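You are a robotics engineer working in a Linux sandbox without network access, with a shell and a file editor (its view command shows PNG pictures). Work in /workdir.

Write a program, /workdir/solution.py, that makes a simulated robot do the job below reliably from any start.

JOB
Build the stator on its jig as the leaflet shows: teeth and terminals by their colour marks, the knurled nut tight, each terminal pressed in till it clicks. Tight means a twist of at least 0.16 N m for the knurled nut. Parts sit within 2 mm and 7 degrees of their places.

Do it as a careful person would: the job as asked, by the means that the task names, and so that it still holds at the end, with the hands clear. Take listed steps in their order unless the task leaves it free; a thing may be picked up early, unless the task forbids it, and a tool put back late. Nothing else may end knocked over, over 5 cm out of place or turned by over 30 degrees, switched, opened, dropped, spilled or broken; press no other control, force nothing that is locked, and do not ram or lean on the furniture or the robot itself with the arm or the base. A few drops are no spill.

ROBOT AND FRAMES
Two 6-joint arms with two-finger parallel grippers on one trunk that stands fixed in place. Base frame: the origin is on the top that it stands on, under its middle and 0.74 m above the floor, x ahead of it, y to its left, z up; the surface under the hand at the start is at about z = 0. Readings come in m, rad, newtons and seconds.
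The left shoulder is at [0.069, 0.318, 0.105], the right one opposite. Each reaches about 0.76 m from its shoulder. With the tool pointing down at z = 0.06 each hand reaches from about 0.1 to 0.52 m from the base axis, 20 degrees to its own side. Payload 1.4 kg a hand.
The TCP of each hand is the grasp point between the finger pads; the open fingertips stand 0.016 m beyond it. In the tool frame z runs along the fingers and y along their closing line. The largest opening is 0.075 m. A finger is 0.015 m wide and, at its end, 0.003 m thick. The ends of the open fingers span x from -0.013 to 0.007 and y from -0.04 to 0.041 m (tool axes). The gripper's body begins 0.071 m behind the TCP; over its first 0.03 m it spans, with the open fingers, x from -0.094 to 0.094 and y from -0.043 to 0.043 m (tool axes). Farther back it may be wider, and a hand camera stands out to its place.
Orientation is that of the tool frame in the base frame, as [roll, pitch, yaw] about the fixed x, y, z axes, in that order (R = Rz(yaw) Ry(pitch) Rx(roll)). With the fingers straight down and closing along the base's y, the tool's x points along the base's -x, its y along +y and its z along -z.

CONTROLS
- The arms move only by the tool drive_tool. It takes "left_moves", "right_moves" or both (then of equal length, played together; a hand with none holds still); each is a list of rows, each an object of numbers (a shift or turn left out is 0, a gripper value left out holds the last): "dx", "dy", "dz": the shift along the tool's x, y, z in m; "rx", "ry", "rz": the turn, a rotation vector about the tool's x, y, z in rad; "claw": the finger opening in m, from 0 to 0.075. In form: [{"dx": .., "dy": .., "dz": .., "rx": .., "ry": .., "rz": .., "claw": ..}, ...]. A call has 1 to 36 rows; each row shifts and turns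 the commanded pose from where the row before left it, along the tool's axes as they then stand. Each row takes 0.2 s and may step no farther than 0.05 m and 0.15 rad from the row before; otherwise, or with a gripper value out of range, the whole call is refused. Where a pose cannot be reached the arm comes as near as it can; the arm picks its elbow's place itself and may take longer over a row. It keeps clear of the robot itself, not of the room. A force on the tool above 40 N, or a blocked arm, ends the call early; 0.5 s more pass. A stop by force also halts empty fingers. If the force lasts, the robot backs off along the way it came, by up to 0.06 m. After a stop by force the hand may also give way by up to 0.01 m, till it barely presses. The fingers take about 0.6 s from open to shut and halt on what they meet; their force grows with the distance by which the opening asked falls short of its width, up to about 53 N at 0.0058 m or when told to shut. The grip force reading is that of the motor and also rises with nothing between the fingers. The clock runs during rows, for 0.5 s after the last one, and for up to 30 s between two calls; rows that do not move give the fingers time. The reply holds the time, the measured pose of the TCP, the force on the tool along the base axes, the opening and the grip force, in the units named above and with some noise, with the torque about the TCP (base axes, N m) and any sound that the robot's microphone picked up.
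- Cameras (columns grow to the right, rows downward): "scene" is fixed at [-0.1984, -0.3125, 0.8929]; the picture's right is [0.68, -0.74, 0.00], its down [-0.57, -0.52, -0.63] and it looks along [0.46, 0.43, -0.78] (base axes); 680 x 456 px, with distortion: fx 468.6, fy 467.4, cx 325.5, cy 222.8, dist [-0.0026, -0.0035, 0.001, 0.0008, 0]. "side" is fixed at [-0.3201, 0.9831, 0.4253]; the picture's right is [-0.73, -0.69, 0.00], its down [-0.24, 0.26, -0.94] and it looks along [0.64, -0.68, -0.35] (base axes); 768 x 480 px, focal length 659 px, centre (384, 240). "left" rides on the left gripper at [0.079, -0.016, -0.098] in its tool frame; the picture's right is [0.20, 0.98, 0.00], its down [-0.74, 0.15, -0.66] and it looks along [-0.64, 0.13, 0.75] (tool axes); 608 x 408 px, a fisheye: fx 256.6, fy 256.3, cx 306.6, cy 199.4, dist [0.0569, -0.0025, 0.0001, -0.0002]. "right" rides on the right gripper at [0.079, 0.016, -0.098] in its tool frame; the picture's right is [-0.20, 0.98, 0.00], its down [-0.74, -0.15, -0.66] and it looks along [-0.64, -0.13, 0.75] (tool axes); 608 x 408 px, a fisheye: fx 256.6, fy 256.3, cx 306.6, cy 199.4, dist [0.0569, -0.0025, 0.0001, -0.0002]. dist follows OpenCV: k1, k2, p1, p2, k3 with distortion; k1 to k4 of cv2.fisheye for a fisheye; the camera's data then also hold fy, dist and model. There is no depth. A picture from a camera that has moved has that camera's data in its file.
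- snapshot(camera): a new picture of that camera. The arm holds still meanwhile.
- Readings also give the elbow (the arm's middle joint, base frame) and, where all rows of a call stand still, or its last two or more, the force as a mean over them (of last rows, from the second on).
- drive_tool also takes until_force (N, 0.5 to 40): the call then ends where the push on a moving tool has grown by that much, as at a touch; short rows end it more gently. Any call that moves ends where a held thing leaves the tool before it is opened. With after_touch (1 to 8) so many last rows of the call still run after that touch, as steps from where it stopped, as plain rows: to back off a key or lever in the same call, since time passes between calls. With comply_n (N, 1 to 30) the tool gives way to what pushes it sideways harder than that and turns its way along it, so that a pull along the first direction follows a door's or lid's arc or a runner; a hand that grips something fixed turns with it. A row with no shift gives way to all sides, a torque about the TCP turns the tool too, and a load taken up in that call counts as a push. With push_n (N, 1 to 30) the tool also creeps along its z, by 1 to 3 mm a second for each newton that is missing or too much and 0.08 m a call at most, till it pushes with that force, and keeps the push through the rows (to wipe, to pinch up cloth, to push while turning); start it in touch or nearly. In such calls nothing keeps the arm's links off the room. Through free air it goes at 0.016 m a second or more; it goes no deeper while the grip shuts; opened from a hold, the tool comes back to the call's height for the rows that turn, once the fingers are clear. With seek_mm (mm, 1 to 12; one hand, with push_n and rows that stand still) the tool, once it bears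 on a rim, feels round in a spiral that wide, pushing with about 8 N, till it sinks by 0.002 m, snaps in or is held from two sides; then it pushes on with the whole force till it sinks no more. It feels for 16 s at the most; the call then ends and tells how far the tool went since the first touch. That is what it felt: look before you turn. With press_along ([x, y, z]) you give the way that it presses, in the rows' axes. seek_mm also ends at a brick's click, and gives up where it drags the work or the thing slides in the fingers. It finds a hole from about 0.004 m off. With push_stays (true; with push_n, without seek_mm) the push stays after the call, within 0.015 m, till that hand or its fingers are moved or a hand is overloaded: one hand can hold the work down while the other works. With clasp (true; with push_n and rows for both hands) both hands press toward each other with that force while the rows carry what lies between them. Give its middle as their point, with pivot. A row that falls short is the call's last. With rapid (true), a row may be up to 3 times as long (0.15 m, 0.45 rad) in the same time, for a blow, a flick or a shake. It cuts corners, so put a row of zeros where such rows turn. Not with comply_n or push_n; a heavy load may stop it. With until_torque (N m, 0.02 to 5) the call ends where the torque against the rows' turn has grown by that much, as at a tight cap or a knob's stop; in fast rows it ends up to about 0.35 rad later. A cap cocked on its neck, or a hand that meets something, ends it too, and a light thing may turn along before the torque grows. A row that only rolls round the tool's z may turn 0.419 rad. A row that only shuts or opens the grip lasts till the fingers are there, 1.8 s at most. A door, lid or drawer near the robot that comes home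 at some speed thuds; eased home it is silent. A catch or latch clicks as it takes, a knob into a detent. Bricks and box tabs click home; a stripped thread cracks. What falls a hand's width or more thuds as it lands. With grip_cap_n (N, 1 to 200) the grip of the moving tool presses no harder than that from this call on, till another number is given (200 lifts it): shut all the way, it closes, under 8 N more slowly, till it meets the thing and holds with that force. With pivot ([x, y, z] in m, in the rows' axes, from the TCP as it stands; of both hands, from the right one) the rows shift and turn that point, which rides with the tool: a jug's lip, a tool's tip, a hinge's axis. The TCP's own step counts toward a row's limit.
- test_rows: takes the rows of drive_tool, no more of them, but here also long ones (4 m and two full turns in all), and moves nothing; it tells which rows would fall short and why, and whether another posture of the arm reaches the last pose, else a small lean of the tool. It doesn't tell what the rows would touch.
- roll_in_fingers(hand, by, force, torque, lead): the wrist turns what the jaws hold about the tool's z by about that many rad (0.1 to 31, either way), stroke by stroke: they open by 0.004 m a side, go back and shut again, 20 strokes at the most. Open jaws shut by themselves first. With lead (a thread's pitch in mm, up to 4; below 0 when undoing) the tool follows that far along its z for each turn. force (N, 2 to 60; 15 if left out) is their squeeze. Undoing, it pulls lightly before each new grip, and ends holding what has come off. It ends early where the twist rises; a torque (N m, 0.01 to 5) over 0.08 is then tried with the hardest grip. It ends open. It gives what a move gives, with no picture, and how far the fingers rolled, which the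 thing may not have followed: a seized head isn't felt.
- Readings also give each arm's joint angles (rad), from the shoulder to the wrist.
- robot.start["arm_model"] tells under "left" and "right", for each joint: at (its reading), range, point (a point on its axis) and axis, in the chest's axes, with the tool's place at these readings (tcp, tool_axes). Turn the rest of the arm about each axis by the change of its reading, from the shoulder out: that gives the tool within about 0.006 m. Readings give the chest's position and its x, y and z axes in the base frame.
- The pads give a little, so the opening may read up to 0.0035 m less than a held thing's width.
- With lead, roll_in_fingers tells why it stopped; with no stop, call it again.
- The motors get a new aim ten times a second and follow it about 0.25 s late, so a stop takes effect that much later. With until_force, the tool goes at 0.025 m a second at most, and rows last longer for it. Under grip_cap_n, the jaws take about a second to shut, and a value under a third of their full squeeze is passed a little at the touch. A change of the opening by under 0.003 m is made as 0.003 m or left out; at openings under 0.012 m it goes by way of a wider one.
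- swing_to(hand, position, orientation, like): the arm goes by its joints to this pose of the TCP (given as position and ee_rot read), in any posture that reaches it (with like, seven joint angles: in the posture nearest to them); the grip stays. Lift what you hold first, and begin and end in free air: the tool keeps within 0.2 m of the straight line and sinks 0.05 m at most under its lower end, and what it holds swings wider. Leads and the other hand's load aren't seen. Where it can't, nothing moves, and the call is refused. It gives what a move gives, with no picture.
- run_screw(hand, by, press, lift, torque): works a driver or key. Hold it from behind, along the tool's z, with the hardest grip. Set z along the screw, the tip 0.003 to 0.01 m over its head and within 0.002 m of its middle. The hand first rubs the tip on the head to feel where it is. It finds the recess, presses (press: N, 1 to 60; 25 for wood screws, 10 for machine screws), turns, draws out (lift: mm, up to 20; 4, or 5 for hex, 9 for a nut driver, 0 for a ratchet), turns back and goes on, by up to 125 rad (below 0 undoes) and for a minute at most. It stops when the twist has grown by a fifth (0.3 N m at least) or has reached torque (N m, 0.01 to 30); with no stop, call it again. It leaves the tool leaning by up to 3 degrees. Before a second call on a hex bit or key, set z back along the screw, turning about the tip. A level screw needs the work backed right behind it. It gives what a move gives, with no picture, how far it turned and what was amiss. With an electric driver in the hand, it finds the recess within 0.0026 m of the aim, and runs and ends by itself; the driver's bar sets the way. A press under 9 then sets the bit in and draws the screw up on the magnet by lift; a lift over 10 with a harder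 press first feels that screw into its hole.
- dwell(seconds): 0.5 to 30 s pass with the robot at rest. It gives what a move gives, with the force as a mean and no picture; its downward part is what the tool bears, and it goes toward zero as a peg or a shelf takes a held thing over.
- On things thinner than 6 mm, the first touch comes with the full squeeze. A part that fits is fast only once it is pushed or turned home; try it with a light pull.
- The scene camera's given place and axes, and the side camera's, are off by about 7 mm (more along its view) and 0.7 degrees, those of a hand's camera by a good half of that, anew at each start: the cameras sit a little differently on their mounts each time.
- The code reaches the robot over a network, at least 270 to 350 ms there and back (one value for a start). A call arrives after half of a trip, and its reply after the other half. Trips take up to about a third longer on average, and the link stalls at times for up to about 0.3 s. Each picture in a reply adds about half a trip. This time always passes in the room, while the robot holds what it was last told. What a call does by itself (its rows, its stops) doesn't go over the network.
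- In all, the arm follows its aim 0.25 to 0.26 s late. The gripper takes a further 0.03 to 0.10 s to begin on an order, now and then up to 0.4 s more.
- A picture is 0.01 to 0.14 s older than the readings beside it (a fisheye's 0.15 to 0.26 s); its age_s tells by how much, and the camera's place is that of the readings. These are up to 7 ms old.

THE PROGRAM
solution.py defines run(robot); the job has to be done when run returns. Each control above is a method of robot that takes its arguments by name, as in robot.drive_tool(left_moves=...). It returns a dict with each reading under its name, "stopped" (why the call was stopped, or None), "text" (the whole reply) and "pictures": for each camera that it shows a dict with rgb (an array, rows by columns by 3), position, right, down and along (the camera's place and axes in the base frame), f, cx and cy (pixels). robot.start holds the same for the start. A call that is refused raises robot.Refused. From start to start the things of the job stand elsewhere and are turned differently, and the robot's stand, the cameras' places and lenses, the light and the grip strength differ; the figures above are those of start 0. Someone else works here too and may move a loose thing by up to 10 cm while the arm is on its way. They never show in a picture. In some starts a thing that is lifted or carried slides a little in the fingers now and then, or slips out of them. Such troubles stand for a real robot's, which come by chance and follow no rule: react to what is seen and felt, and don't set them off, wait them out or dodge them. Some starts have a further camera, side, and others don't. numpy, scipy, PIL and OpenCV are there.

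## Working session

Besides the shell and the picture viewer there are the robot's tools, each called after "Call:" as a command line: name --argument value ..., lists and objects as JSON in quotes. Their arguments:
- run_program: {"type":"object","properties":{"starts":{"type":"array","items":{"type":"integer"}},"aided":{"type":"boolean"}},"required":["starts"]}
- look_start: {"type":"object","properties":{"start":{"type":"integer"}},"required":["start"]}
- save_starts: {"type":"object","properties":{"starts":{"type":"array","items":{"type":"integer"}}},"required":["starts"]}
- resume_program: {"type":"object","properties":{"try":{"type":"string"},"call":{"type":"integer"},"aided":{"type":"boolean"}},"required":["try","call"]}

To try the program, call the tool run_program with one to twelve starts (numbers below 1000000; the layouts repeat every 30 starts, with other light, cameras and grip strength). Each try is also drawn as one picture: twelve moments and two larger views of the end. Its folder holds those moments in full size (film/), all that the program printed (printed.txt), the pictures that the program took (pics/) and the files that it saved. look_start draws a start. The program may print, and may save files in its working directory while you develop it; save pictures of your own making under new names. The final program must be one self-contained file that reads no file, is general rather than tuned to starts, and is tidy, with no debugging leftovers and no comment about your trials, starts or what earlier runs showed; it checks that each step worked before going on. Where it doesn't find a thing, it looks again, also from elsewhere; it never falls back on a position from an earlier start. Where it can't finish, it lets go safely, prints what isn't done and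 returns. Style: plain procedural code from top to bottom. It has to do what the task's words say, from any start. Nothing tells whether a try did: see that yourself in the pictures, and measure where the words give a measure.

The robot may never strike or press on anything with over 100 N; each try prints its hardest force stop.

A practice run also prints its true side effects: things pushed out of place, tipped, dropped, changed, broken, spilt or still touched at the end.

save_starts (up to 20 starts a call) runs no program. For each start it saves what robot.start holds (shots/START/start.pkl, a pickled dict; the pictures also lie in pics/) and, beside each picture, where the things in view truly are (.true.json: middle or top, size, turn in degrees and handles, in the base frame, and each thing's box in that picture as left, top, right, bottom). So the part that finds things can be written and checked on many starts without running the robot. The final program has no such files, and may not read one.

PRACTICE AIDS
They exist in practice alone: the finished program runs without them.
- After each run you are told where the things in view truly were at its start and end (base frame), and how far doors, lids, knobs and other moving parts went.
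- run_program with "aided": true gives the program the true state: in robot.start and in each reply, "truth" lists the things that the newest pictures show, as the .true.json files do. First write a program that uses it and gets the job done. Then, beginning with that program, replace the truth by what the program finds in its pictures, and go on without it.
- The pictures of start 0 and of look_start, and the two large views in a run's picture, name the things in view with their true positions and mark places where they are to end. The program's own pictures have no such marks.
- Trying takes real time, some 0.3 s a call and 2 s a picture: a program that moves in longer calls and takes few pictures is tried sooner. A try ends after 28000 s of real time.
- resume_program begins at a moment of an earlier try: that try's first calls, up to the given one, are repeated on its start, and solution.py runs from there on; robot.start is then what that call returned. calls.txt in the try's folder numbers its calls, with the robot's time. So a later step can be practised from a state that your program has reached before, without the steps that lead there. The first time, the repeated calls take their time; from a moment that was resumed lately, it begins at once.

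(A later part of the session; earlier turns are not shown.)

```bash
cd /workdir && wc -l src/*.py dev/*.py && cat src/f_motion.py
```

```text
   124 src/a_geometry.py
   122 src/b_models.py
   188 src/c_vision.py
   139 src/d_calibration.py
   293 src/e_finding.py
   287 src/f_motion.py
    67 src/g_survey.py
   140 src/h_planning.py
   143 src/i_handling.py
   150 src/j_building.py
   136 src/k_nut.py
    65 src/l_job.py
    75 dev/base.py
    42 dev/cam.py
    47 dev/dots.py
    28 dev/e1.py
    24 dev/e10.py
    37 dev/e11.py
    28 dev/e12.py
    34 dev/e13.py
    36 dev/e14.py
    26 dev/e15.py
    20 dev/e16.py
    24 dev/e2.py
    39 dev/e3.py
    49 dev/e4.py
    52 dev/e5.py
     5 dev/e6.py
    50 dev/e7.py
    18 dev/e8.py
    32 dev/e9.py
     6 dev/edit.py
    18 dev/fake.py
    78 dev/fit.py
   125 dev/k.py
     2 dev/lib.py
    11 dev/main.py
    30 dev/parts.py
    23 dev/showlog.py
    54 dev/spy.py
   104 dev/tools.py
  2971 total
# ---------------------------------------------------------------- keeping clear

THINGS = []       # the parts of the job
FIXTURES = []     # what else stands on the table
ARM = {hand: dict(opening=0.075, holds=None, grip=None, sag=np.zeros(6), way=np.zeros(6), push=0.0) for hand in SIDE}
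FINGER = shape(fingers(0.0, [TIP])[:1], 4 * MM), shape(fingers(0.0, [ROOT])[:1], 9 * MM)
FINGER_BALLS = np.concatenate([np.c_[points, np.full(len(points), radius)] for part, radius in zip(FINGER, (0, 2 * MM))
                               for points in (part['edges'][:, 0], part['skin'], part['corners'][0])])
PALM_BALLS = np.r_[grid([-0.08, -0.046, -0.012], [-0.028, 0, 0.028], [-0.075], [0.023]),
                   [[-0.044, 0, -0.12, 0.036], [0.035, 0, -0.125, 0.02], [0.082, 0.016, -0.112, 0.02], [0.082, -0.016, -0.112, 0.02]]]


def body(solids, pose):
    return dict(model=shape(solids, 10 * MM), pose=pose)


def hand_balls(opening, rough=False):
    finger = FINGER_BALLS[::6] + [0, 0, 0, 3 * MM] if rough else FINGER_BALLS
    finger = finger + [0, opening / 2, 0, 0]
    return np.r_[finger, finger * [1, -1, 1, 1], PALM_BALLS]


def true_links(hand, q):
    return [foot_error(hand, ERROR[hand]) @ frame for frame in links(hand, q + ERROR[hand][:6])]


def link_balls(frames):
    """Balls along the upper arm (the first five), the forearm and the wrist."""
    shoulder, elbow, pitch, wrist, _ = frames
    points = [apply(shoulder, grid([0], [0], np.linspace(0, 0.264, 5))), apply(elbow, grid(np.linspace(0.06, 0.2, 3), [0], [0.05])),
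              apply(pitch, grid([0], [0], [0, -0.04])), apply(wrist, np.zeros((1, 3)))]
    return np.concatenate(points, -2), np.r_[[0.04] * 8, 0.048, 0.048, 0.045]


def gap_to(bodies, points, radii=0.0, enough=0.03):
    """For each set of balls (sets x balls x 3), its least distance from the bodies."""
    radii = np.broadcast_to(radii, points.shape[:2])
    gap = np.full(points.shape[:2], enough)
    low, high = (points - radii[..., None]).min((0, 1)) - enough, (points + radii[..., None]).max((0, 1)) + enough
    for other in bodies:
        corners = apply(other['pose'], np.concatenate(other['model']['corners']))
        if (corners.min(0) > high).any() or (corners.max(0) < low).any():
            continue
        near = np.maximum(corners.min(0) - points, points - corners.max(0)).max(-1) < np.minimum(gap + radii, radii + enough)
        planes = other['model']['planes']
        depth = apply(inv(other['pose']), points[near]) @ planes[..., :3].reshape(-1, 3).T + planes[..., 3].ravel()
        gap[near] = np.minimum(gap[near], depth.reshape(-1, *planes.shape[:2]).max(2).min(1) - radii[near])
    return gap.min(1)


def surroundings(*without):
    held = [arm['holds'] for arm in ARM.values()]
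    return FIXTURES + [t for t in THINGS if t['pose'] is not None and not any(t is other for other in (*held, *without))]


def clearance(hand, q, opening, bodies, load=None, rough=False, floor=0.0):
    """For each posture, how near the arm, the hand and its load come to the bodies, the table and the arm itself."""
    frames, balls = true_links(hand, q), hand_balls(opening, rough)
    arm, arm_radii = link_balls(frames)
    if load is not None:
        balls = np.r_[np.c_[load, np.zeros(len(load))], balls]
    points, radii = np.concatenate([apply(frames[-1], balls[:, :3]), arm[:, 5:]], 1), np.r_[balls[:, 3], arm_radii[5:]]
    palm = slice(-len(PALM_BALLS) - 6, -6)
    own = norm(points[:, palm, None] - arm[:, None, :5], axis=-1) - radii[palm, None] - arm_radii[:5]
    return np.min([gap_to(bodies, points, radii), (points[..., 2] - radii).min(1) - floor, own.min((1, 2))], axis=0)


def other_hand(hand):
    return 'left' if hand == 'right' else 'right'


def gap_between_arms(hand, q):
    sets = []
    for name, joints in ((hand, q), (other_hand(hand), ARM[other_hand(hand)]['aim'][None])):
        frames = true_links(name, joints)
        arm, radii = link_balls(frames)
        tool = apply(frames[-1], np.array([[-0.04, 0, -0.07], [0.08, 0, -0.1], [0, 0, 0.01]]))
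        sets.append((np.concatenate([arm, tool], 1), np.r_[radii, 0.08, 0.03, 0.06]))
    (mine, my_radii), (theirs, their_radii) = sets
    return (norm(mine[:, :, None] - theirs[0], axis=-1) - my_radii[:, None] - their_radii).min((1, 2))


def load_points(hand):
    thing = ARM[hand]['holds']
    return None if thing is None else apply(ARM[hand]['grip'], thing['model']['outer'])


# ---------------------------------------------------------------- moving

ROW_KEYS = ('dx', 'dy', 'dz', 'rx', 'ry', 'rz')
OVER_TEETH, OVER_ALL = 0.072, 0.13
CRUISE = dict(height=OVER_ALL)    # the hands travel above things that may have been moved or not seen yet
FRICTION = 0.0043                 # the angle by which a moving joint trails its aim
STIFFNESS = np.array([80, 80, 80, 10, 10, 10])    # of the joints, in N m per rad


class Mishap(Exception):
    """A step went otherwise than planned and has to be planned anew."""


def read_joints(reply, hand):
    T = shift(*reply[hand + '_position'])
    T[:3, :3] = Rotation.from_euler('xyz', reply[hand + '_ee_rot']).as_matrix()
    return inverse(hand, T)


def note(reply, hand, guided=False):
    """Take in a reply. After a stop, or a move that the robot guided itself, its command is only roughly known."""
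    arm = ARM[hand]
    arm.update(joints=read_joints(reply, hand), width=reply[hand + '_grip_width'], reply=reply)
    if guided or reply.get('stopped') or 'out of reach' in reply.get('text', ''):
        arm.update(aim=arm['joints'], sent=arm['joints'], push=0.0, adrift=True)
    if arm['holds'] and arm['opening'] == 0 and arm['width'] < 3 * MM:
        thing, arm['holds'] = arm['holds'], None
        thing.update(pose=None, near=here(hand)[:3, 3], sure=False)
        raise Mishap(f"the {thing['name']} has slipped out of the fingers")
    return reply


def here(hand):
    return tool_pose(hand, ARM[hand]['joints'])


def send(robot, hand, rows, **options):
    for first in range(0, len(rows), 36):
        reply = note(robot.drive_tool(**{hand + '_moves': rows[first:first + 36]}, **options), hand)
        if reply['stopped']:
            break
    return reply


def drive(robot, hand, postures, opening=None, touching=False, push=0.0, **options):
    """Drive through these postures, one a row, making up for the joints' sag and friction. In free air the sag is measured anew.
    push: how hard the held thing is pressed down meanwhile; it is built up or let off before the move."""
    arm, aims = ARM[hand], [ARM[hand]['sent']]
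    ramp = np.linspace(arm['push'], push, 1 + int(np.ceil(abs(push - arm['push']) / 4)))[1:]
    postures = np.clip(np.r_[np.tile(arm['aim'], (len(ramp), 1)), postures], LOW + 0.01, HIGH - 0.01)
    steps = np.diff(np.r_[[arm['joints']], postures], axis=0)
    steps[0] *= np.abs(steps[0]) > 0.0012
    for posture, step, force in zip(postures, steps, np.r_[ramp, np.full(len(postures), push)]):
        arm['way'] = np.clip(arm['way'] + step / 0.0008, -1, 1)
        lead = FRICTION * arm['way'] - arm['sag'] + (force * pressing(hand, posture) if force else 0)
        aims.append(np.clip(posture + lead, LOW + 0.002, HIGH - 0.002))
    poses = forward(hand, np.array(aims))
    steps_of_tool = untwist(inv(poses[:-1]) @ poses[1:])
    pieces = np.ceil(np.maximum(norm(steps_of_tool[:, :3], axis=1) / 0.049, norm(steps_of_tool[:, 3:], axis=1) / 0.149) + 1e-9).astype(int)
    poses = forward(hand, np.concatenate([aims[:1]] + [np.linspace(a, b, n + (n > 1) + 1)[1:] for a, b, n in zip(aims, aims[1:], pieces)]))
    rows = [dict(zip(ROW_KEYS, map(float, step))) for step in untwist(inv(poses[:-1]) @ poses[1:])] + [dict(dx=0.0)]
    if opening is not None:
        rows[0]['claw'] = arm['opening'] = float(opening)
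    arm.update(aim=postures[-1], sent=aims[-1], push=push)
    reply = send(robot, hand, rows, **options)
    SPY.servo.append((hand, touching, arm['holds'] and arm['holds']['kind'], arm['aim'], arm['sent'], arm['joints'], arm['way'], arm['sag'], steps[-3:], np.abs(steps).sum(0)))
    if not touching and not len(ramp):
        arm['sag'] = np.clip(arm['sag'] + (arm['joints'] - arm['aim']) * (1.0 if np.abs(steps).sum() > 0.3 else 0.6), -0.035, 0.035)
    return reply


def pressing(hand, q):
    """How far each joint's command has to lead to press the held thing straight down with one newton."""
    heights = (tool_pose(hand, q + 1e-5 * np.eye(7, 6)) @ ARM[hand]['grip'])[:, 2, 3]
    return (heights[6] - heights[:6]) / 1e-5 / STIFFNESS


def anchor(robot, hand):
    """Give the robot's command a known pose again."""
    arm = ARM[hand]
    aim = np.clip(arm['joints'] - arm['sag'], LOW + 0.01, HIGH - 0.01)
    T = forward(hand, aim)
    try:
        note(robot.swing_to(hand=hand, position=T[:3, 3].tolist(), orientation=Rotation.from_matrix(T[:3, :3]).as_euler('xyz').tolist(),
                            like=[float(q) for q in arm['reply'][hand + '_joint angles']]), hand)
        arm.update(aim=arm['joints'], sent=aim, adrift=False)
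    except robot.Refused:
        pass


def timed(hand, path, speed):
    """Postures along a fine path, a row's time apart, setting off and arriving gently."""
    poses = forward(hand, path)
    steps = untwist(inv(poses[:-1]) @ poses[1:])
    rows = np.maximum(norm(steps[:, :3], axis=1) / (0.2 * speed), norm(steps[:, 3:], axis=1) / min(0.14, 1.2 * speed))
    rows = np.r_[0, np.cumsum(rows + 1e-9)]
    count = int(np.ceil(rows[-1] + 1.2))
    pace = np.minimum(np.minimum(np.arange(count) + 1, count - np.arange(count) - 0.3) / 2, 1)
    while pace.sum() < rows[-1]:
        pace = np.insert(pace, len(pace) // 2, 1)
    return np.stack([np.interp(np.cumsum(pace) / pace.sum() * rows[-1], rows, q) for q in path.T], 1)


def through(corners, step=0.05):
    """A fine path through these postures, straight in the joints."""
    legs = [np.linspace(a, b, 2 + int(np.abs((b - a) * [1, 1, 1, 0.7, 0.7, 0.4]).max() / step))[1:] for a, b in zip(corners, corners[1:])]
    return np.concatenate([corners[:1]] + legs)


def perches(hand, q):
    """A posture and ever higher ones above it, drawn in and leaning out as far as need be."""
    T, found = forward(hand, q), [q]
    outward = rz(-SIDE[hand] * q[0])
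    radius = (inv(foot(hand) @ outward) @ T)[0, 3]
    for rise, pull in ((0.025, 0.0), (0.05, 0.1), (0.08, 0.3), (0.11, 0.6), (0.15, 1.0)):
        place = shift(*T[:3, 3]) @ outward @ shift((0.27 - radius) * pull, 0, rise)
        options = inverse(hand, place @ ry(-np.arange(0, 1.2, 0.06)) @ inv(shift(*T[:3, 3]) @ outward) @ T)
        found += list(options[slack(options) > 0.03][:1])
    return found


def route(hand, goal, opening):
    """The shortest way to a posture that keeps clear of everything, else the widest one."""
    start, bodies, load = ARM[hand]['aim'], surroundings(), load_points(hand)
    ups, downs = perches(hand, start), perches(hand, goal)
    underside = hand_balls(opening, True)[:, :3] if load is None else np.r_[hand_balls(opening, True)[:, :3], load]
    best = (-np.inf, None)
    for i, j in sorted(grid(range(len(ups)), range(len(downs))).tolist(), key=lambda pair: sum(pair) + 0.3 * max(pair)):
        path = through(np.array([start, ups[i], downs[j], goal]))
        tools = tool_pose(hand, path)
        from_ends, heights = tools[:, None, :3, 3] - tools[[0, -1], :3, 3], apply(tools, underside)[..., 2].min(1)
        margin = 0.2 * (heights + 5 * MM - np.minimum(CRUISE['height'], (heights[[0, -1]] + 0.6 * norm(from_ends[..., :2], axis=2)).min(1))).min()
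        if margin > best[0]:
            gaps = np.minimum(clearance(hand, path, opening, bodies, load, True, -0.005), gap_between_arms(hand, path))
            margin = min(margin, (gaps - np.minimum(0.02, (gaps[[0, -1]] + 0.15 * norm(from_ends, axis=2)).min(1) - 2 * MM)).min())
            best = max(best, (margin, path), key=lambda way: way[0])
        if best[0] >= 0:
            break
    return best[1], best[0]


def travel(robot, hand, goal, opening=None, speed=0.22):
    """Go to a posture through free air. False if the arm doesn't get there."""
    for _ in range(3):
        if ARM[hand]['adrift']:
            anchor(robot, hand)
        path, _ = route(hand, goal, max(ARM[hand]['opening'], opening or 0))
        reply = drive(robot, hand, timed(hand, path, speed), opening)
        dbg('   travel', hand, round(_ * 1e3, 1), mm(inv(forward(hand, goal)) @ forward(hand, ARM[hand]['joints'])), (ARM[hand]['sag'] * 1e3).round())
        if norm((forward(hand, ARM[hand]['joints']) - forward(hand, goal))[:3, 3]) < 0.012 and not reply['stopped']:
            return True
    return False


def glide(robot, hand, *poses, speed=0.08, **options):
    """Move the tool in short straight lines through these true poses."""
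    corners = np.array([ARM[hand]['aim']] + [joints_for(hand, T) for T in poses])
    corners = corners[np.isfinite(corners).all(1)]
    path = [corners[:1]]
    for a, b in zip(forward(hand, corners), forward(hand, corners[1:])):
        path.append(inverse(hand, a @ twist(np.outer(untwist(inv(a) @ b), np.linspace(0.1, 1, 10)))))
    path = np.concatenate(path)
    path = np.clip(path[np.isfinite(path).all(1)], LOW + 0.002, HIGH - 0.002)
    return drive(robot, hand, timed(hand, path, speed) if len(path) > 1 else path, **options)


def home_in(robot, hand, pose, within=0.7 * MM, tries=3, speed=0.05, point=(0.0, 0.0, 0.01)):
    """Move to a pose and correct till a point in the tool frame has come to rest near enough to its place."""
    for _ in range(tries):
        glide(robot, hand, pose, speed=speed)
        miss = apply(here(hand), np.array(point)) - apply(pose, np.array(point))
        dbg('   home', (miss * 1e3).round(1))
        if norm(miss * [1, 1, 0.6]) < within:
            break
    return norm(miss)


def set_opening(robot, hand, opening):
    ARM[hand]['opening'] = opening
    return send(robot, hand, [dict(claw=float(opening)), dict(dx=0.0)])


def look(robot, hand):
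    picture = robot.snapshot(camera=hand)['pictures'][hand]
    view = make_view(hand, picture, ARM[hand]['width'])
    ARM[hand]['joints'] = view['joints']
    return view


def posture(hand, heading, radius, height, lean):
    """The tool at a heading (outward is positive) and distance from the arm's foot, leaning out."""
    return inverse(hand, foot(hand) @ rz(heading * SIDE[hand]) @ shift(radius, 0, height) @ ry(-lean) @ DOWN)


def park(robot, hand):
    goal = posture(hand, 0.9, 0.24, 0.2, 0.3)
    if np.abs(goal - ARM[hand]['aim']).max() > 0.05:
        travel(robot, hand, goal)
```

```bash
cd /workdir && cat src/i_handling.py src/j_building.py
```

```text
# ---------------------------------------------------------------- taking and putting down

def lose(thing):
    thing.update(pose=None, near=middle(thing), sure=False, fitted=False)


def search(robot, views=()):
    """Look again for the things whose places aren't known: first from nearby, then all over the table."""
    lost = [t for t in THINGS if t['pose'] is None]
    spots = [t['near'] for t in lost if t['near'] is not None]
    centre, views = (spots[0] if spots else JIG['pose'][:3, 3]), list(views)
    stations = [(hand, posture(hand, heading + np.random.uniform(-0.15, 0.15), *place)) for hand in SIDE for heading, *place in SWEEP]
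    stations.sort(key=lambda s: norm(apply(forward(*s) @ mount(s[0]), np.array([0, 0, 0.25])) - centre))
    CRUISE['height'] = OVER_ALL
    for group, patch in ((stations[:4], (centre[:2], (0.17, 0.17))), (stations[4:], (JIG['pose'][:2, 3], TABLE))):
        for hand, goal in sorted(group, key=lambda s: (s[0], s[1][0])):
            park(robot, other_hand(hand))
            travel(robot, hand, goal, 0.075)
            views.append(look(robot, hand))
        find_things(views, *patch)
        dbg('search', [(t['name'], t['pose'] is not None and middle(t).round(3), round(t['merit'], 2)) for t in lost])
        if all(t['pose'] is not None for t in lost if t['near'] is not None) and spots:
            break
    for thing in lost:
        thing['near'] = None
    CRUISE['height'] = OVER_TEETH


def inspect(robot, hand, thing, unsure=0.005):
    """Look at a resting thing from close by and bring its pose up to date."""
    view, before = look(robot, hand), thing['pose']
    view['free'] = view['open']
    support, share = settle(thing, [view], unsure, True)
    dbg('inspect', thing['name'], support, share, mm(inv(before) @ thing['pose']))
    if support < 0.2 or share < 0.5:
        lose(thing)
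        raise Mishap(f"the {thing['name']} isn't where it was seen")


def look_across(robot, thing, hands=tuple(SIDE)):
    """Bring a camera to where it sees a long thing side-on. Gives that hand, or None."""
    place, options = middle(thing), []
    tools = shift(*place) @ compose(compose(rz(around(12)), ry(np.radians(np.arange(-70, 35, 14)))), DOWN @ shift(z=np.array([-0.045, -0.075])))
    for hand in hands:
        q, sight = joints_for(hand, tools), unit((tools @ mount(hand))[:, :3, 3] - place)
        costs = np.abs(sight @ thing['pose'][:3, 2]) + 8 * norm(tools[:, :3, 3] - place, axis=1) + 2 * norm(place - foot(hand)[:3, 3])
        q, costs = q[ease(q) > 0.1], (costs + 0.1 * norm(q - ARM[hand]['aim'], axis=1))[ease(q) > 0.1]
        if len(q):
            clear = clearance(hand, q, 0.045, surroundings()) > 0.012
            options += zip(costs[clear], [hand] * len(q), q[clear].tolist())
    if not options:
        return None
    _, hand, goal = min(options)
    park(robot, other_hand(hand))
    travel(robot, hand, np.array(goal), 0.045)
    return hand


def built_in(*without):
    return [(t['model'], t['pose']) for t in THINGS if t['fitted'] and not any(t is other for other in without)]


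def regard_load(hand, view, unsure=1.0):
    """Measure how the thing lies in the fingers. False if it doesn't look as it should."""
    arm = ARM[hand]
    model, pose = arm['holds']['model'], view['tool'] @ arm['grip']
    spread, pads = np.array([0.0015, 0.0006, 0.0015, 0.012, 0.05, 0.015]), view['tool'] @ shift(z=0.011)
    fits = [fit(model, pose, [view], spread * size, pads, built_in()) for size in (unsure, 3.0)]
    shares = agreement(model, np.array([pose for pose, _ in fits]), [view])[0]
    best = np.argmax([support + 0.4 * share + bonus for (_, support), share, bonus in zip(fits, shares, (0.05, 0))])
    dbg('load', best, np.round([f[1] for f in fits], 2), shares.round(2), mm(inv(pose) @ fits[best][0]))
    arm['grip'] = inv(view['tool']) @ fits[best][0]
    return fits[best][1] > 0.15


def held(hand):
    return here(hand) @ ARM[hand]['grip']


def carry(robot, hand, *poses, **options):
    """Move the held thing through these poses."""
    return glide(robot, hand, *[pose @ inv(ARM[hand]['grip']) for pose in poses], **options)


def touch_down(robot, hand, pose):
    """Lower the tool through a pose till it meets something, by 9 mm too deep at most."""
    home_in(robot, hand, shift(z=0.009) @ pose, 1.5 * MM, 2)
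    for depth in (0.0, 0.003, 0.006, 0.009):
        glide(robot, hand, shift(z=-depth) @ pose, speed=0.025, touching=True)
        dbg('down', depth, (here(hand) - pose)[:3, 3].round(4), ARM[hand]['reply'][hand + '_ft_force'])
        if (here(hand) - pose)[2, 3] + depth > 2.5 * MM:
            break


def pick(robot, step):
    """Take a thing as planned and lift it."""
    hand, thing, arm = step['hand'], step['thing'], ARM[step['hand']]
    opening, planned = step['width'] + step['room'], thing['pose']
    park(robot, other_hand(hand))
    travel(robot, hand, joints_for(hand, shift(z=HOVER) @ planned @ step['tool']), opening)
    inspect(robot, hand, thing)
    if norm(apply(thing['pose'], thing['model']['hull']) - apply(planned, thing['model']['hull']), axis=1).max() > 0.012:
        raise Mishap(f"the {thing['name']} lies otherwise than it seemed")
    grasp = thing['pose'] @ step['tool']
    home_in(robot, hand, shift(z=0.6 * HOVER) @ grasp, 2 * MM)
    if thing['kind'] == 'terminal':
        touch_down(robot, hand, grasp)
        glide(robot, hand, shift(z=0.5 * MM) @ here(hand), speed=0.03, touching=True)
    else:
        home_in(robot, hand, grasp, 1.0 * MM)
    inspect(robot, hand, thing, 0.002)
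    off = untwist(inv(here(hand)) @ thing['pose'] @ step['tool'])
    dbg('grip off', mm(twist(off)))
    set_opening(robot, hand, 0.0)
    dbg('shut', arm['width'], arm['reply'][hand + '_grip_force'])
    if abs(arm['width'] + 1 * MM - step['width']) > 3.5 * MM:
        set_opening(robot, hand, opening)
        glide(robot, hand, shift(z=HOVER) @ grasp)
        thing['shunned'].append(step['grip'])
        raise Mishap(f"the fingers missed the {thing['name']}")
    arm.update(holds=thing, grip=twist(off * [1, 0, 1, 0, 1, 0]) @ inv(step['tool']))
    glide(robot, hand, shift(z=HOVER) @ grasp, speed=0.06)
    regard_load(hand, look(robot, hand))


def let_go(robot, hand, widen=0.009):
    """Take the load off the arm, open the fingers and rise from the thing."""
    arm = ARM[hand]
    glide(robot, hand, here(hand), speed=0.03, touching=True)
    arm['holds']['pose'], arm['holds'] = held(hand), None
    set_opening(robot, hand, arm['width'] + 1 * MM + widen)
    glide(robot, hand, shift(z=HOVER) @ here(hand), speed=0.06)


def put_down(robot, hand, target):
    """Lower the held thing till the table bears it, and let go."""
    arm, thing = ARM[hand], ARM[hand]['holds']
    travel(robot, hand, joints_for(hand, shift(z=HOVER) @ target @ inv(arm['grip'])))
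    regard_load(hand, look(robot, hand))
    touch_down(robot, hand, target @ inv(arm['grip']))
    let_go(robot, hand)
    thing['pose'] = shift(*(thing['pose'] - target)[:3, 3]) @ target
    inspect(robot, hand, thing)
# ---------------------------------------------------------------- building in

BOARD_PLACE = shift(z=0.0767)


def in_hand(hand, view):
    return [(ARM[hand]['holds']['model'], view['tool'] @ ARM[hand]['grip'])] if ARM[hand]['holds'] else []


def locate(hand, view, goal):
    """A goal as this picture shows it, going by the jig's marks."""
    seen, support = fit(MARK_SPOTS, JIG['pose'], [view], [0.002, 0.002, 0.002, 0.006, 0.006, 0.008], goal, built_in() + in_hand(hand, view))
    dbg('locate', support, mm(inv(goal) @ seen @ inv(JIG['pose']) @ goal))
    return seen @ inv(JIG['pose']) @ goal if support > 0.15 else goal


def work_in(robot, hand, goal, rim, lean, aside):
    """Bring the held thing down to its goal: leaning, so that one edge dips in first, then sideways, and then upright.
    rim: the height at which it meets its counterpart. aside: where it begins. Gives how high it stays above the goal."""
    def height():
        return (inv(goal) @ held(hand))[2, 3]

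    grip, lean = ARM[hand]['grip'], twist([0, 0, 0, -lean[1], lean[0], 0])
    home_in(robot, hand, goal @ shift(*aside, rim + 0.005) @ lean @ inv(grip), speed=0.03, point=grip[:3, 3])
    for along in (0.0, 0.004, 0.008):
        carry(robot, hand, goal @ shift(*aside - along * unit(aside), rim - 0.0035) @ lean, speed=0.015, touching=True)
        dbg('   rim', mm(inv(goal @ shift(z=rim)) @ held(hand)), ARM[hand]['reply'][hand + '_ft_force'])
        if height() < rim - 0.0018:
            break
    else:
        return rim
    for z in np.linspace(rim, -0.0035, 2 + int(rim / 0.012))[1:]:
        carry(robot, hand, goal @ shift(z=z), speed=0.02, touching=True)
        dbg('   at', round(z * 1e3, 1), mm(inv(goal) @ held(hand)), ARM[hand]['reply'][hand + '_ft_force'])
        if height() > max(z + 0.006, 0.003):
            break
    return height()


def fit_tooth(robot, hand, goal):
    beside = [(inv(goal) @ pose)[1, 3] for _, pose in built_in() if norm(pose[:3, 3] - goal[:3, 3]) < 0.025]
    for attempt in range(6):
        view = look(robot, hand)
        if not regard_load(hand, view, 0.5) and not attempt:
            return False
        seen = locate(hand, view, goal)
        if not attempt:
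            carry(robot, hand, seen @ shift(0.02, 0, 0.015), seen @ shift(0.004, 0, 0.015), speed=0.04)
        toward = np.array([1.0, (-1 if sum(beside) > 0.01 else 1) * (-1) ** (attempt // 2) * (0.5 if len(beside) > 1 else 0.85)])
        if work_in(robot, hand, seen, 0.0086, 0.06 * toward, -toward * MM) < 2 * MM:
            return True
        carry(robot, hand, shift(z=0.005) @ held(hand), seen @ shift(0.002, 0, 0.015), speed=0.03)
    return False


def fit_round(robot, hand, goal, rim, lean, aside, find=locate, seated=0.0035):
    """Slide a round part into or over its counterpart; aside is below 0 for one that goes inside."""
    for attempt in range(6):
        view = look(robot, hand)
        regard_load(hand, view)
        seen = find(hand, view, goal)
        if not attempt:
            home_in(robot, hand, seen @ shift(z=rim + 0.018) @ inv(ARM[hand]['grip']), 2 * MM, point=ARM[hand]['grip'][:3, 3])
            view = look(robot, hand)
            regard_load(hand, view)
            seen = find(hand, view, goal)
        toward = (rz(attempt * 2.4) @ inv(goal) @ foot(hand))[:2, 3]
        if work_in(robot, hand, seen, rim, -lean * unit(toward), -aside * unit(toward)) < seated:
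            return True
        carry(robot, hand, shift(z=0.005) @ held(hand), seen @ shift(z=rim + 0.008), speed=0.03)
    return False


def part_named(name):
    return next(t for t in THINGS if t['name'] == name)


def fit_sleeve(robot, hand, goal):
    return fit_round(robot, hand, goal, 0.0396, 0.025, 1 * MM)


def fit_mandrel(robot, hand, goal):
    return fit_round(robot, hand, goal, 0.0396, 0.035, -1 * MM)


def fit_board(robot, hand, goal):
    return fit_round(robot, hand, goal, 0.013, 0.04, 0.5 * MM)


def regard_board(hand, view):
    """Measure the board against the jig's marks. Gives its place and its pose as this picture shows them."""
    board, home = part_named('board'), JIG['pose'] @ BOARD_PLACE
    place = locate(hand, view, home)
    turned = place @ inv(home) @ board['pose'] @ rz(around(72))
    guess = turned[(agreement(board['model'], turned, [view])[0] + 0.03 * np.eye(72)[0]).argmax()]
    others = [(model, place @ inv(home) @ pose) for model, pose in built_in(board)] + in_hand(hand, view)
    seen, support = fit(board['model'], guess, [view], [0.0015, 0.0015, 0.0003, 0.001, 0.001, 0.04], guess, others)
    dbg('board', support, mm(inv(place) @ seen), truths())
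    if support < 0.15:
        return place, place @ inv(home) @ board['pose']
    riders = [t for t in THINGS if t['fitted'] and t['kind'] in ('nut', 'terminal')]
    for thing in riders + [board]:
        thing['pose'] = home @ inv(place) @ seen @ inv(board['pose']) @ thing['pose']
    return place, seen


def locate_on_board(hand, view, goal):
    on_board = inv(part_named('board')['pose']) @ goal
    return regard_board(hand, view)[1] @ on_board


def fit_nut(robot, hand, goal):
    return fit_round(robot, hand, goal, 0.0065, 0.04, 0.5 * MM, locate_on_board)


def fit_terminal(robot, hand, goal):
    arm = ARM[hand]
    view = look(robot, hand)
    regard_load(hand, view)
    seen = locate_on_board(hand, view, goal)
    carry(robot, hand, seen @ shift(z=0.02), speed=0.04)
    goal = part_named('board')['pose'] @ inv(JIG['pose'] @ BOARD_PLACE) @ JIG['pose'] @ BOARD_PLACE @ inv(part_named('board')['pose']) @ goal
    seen = locate_on_board(hand, look(robot, hand), goal)
    home_in(robot, hand, seen @ shift(z=0.016) @ inv(arm['grip']), point=arm['grip'][:3, 3])
    other = other_hand(hand)
    tools = shift(*seen[:3, 3] + [0, 0, 0.01]) @ compose(compose(rz(around(24)), ry(np.radians(np.arange(-70, -20, 10)))), DOWN @ shift(z=np.array([-0.06, -0.08, -0.1])))
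    q = joints_for(other, tools); tools, q = tools[ease(q) > 0.1], q[ease(q) > 0.1]
    sight = unit((tools @ mount(other))[:, :3, 3] - seen[:3, 3])
    cost = np.abs(sight @ seen[:3, 0]) + 2 * sight[:, 2] + 8 * norm(tools[:, :3, 3] - seen[:3, 3], axis=1) + 9 * (np.minimum(clearance(other, q, 0.05, surroundings()), gap_between_arms(other, q) + 0.06) < 0.01)
    dbg('watch', cost.min(), sight[cost.argmin()])
    travel(robot, other, q[cost.argmin()], 0.05)
    look(robot, other)
    checkpoint('over socket')
    robot.loud = True
    for z in np.arange(0.014, -0.006, -0.002):
        reply = carry(robot, hand, seen @ shift(z=z), speed=0.02, touching=True)
        look(robot, other)
        dbg('at', z, mm(inv(seen) @ held(hand)), truths(('blue terminal', 'board')))
        if (inv(seen) @ held(hand))[2, 3] - z > 0.004:
            break
    start = held(hand)
    for push in (6, 10, 14, 18, 22, 26, 30):
        reply = carry(robot, hand, start, touching=True, push=push)
        view = look(robot, other)
        dbg('press', push, mm(inv(seen) @ held(hand)), truths(('blue terminal', 'board')))
    carry(robot, hand, start, touching=True)
    let_go(robot, hand)
    look(robot, other)
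    dbg(truths(('blue terminal', 'board')))
    raise SystemExit
```

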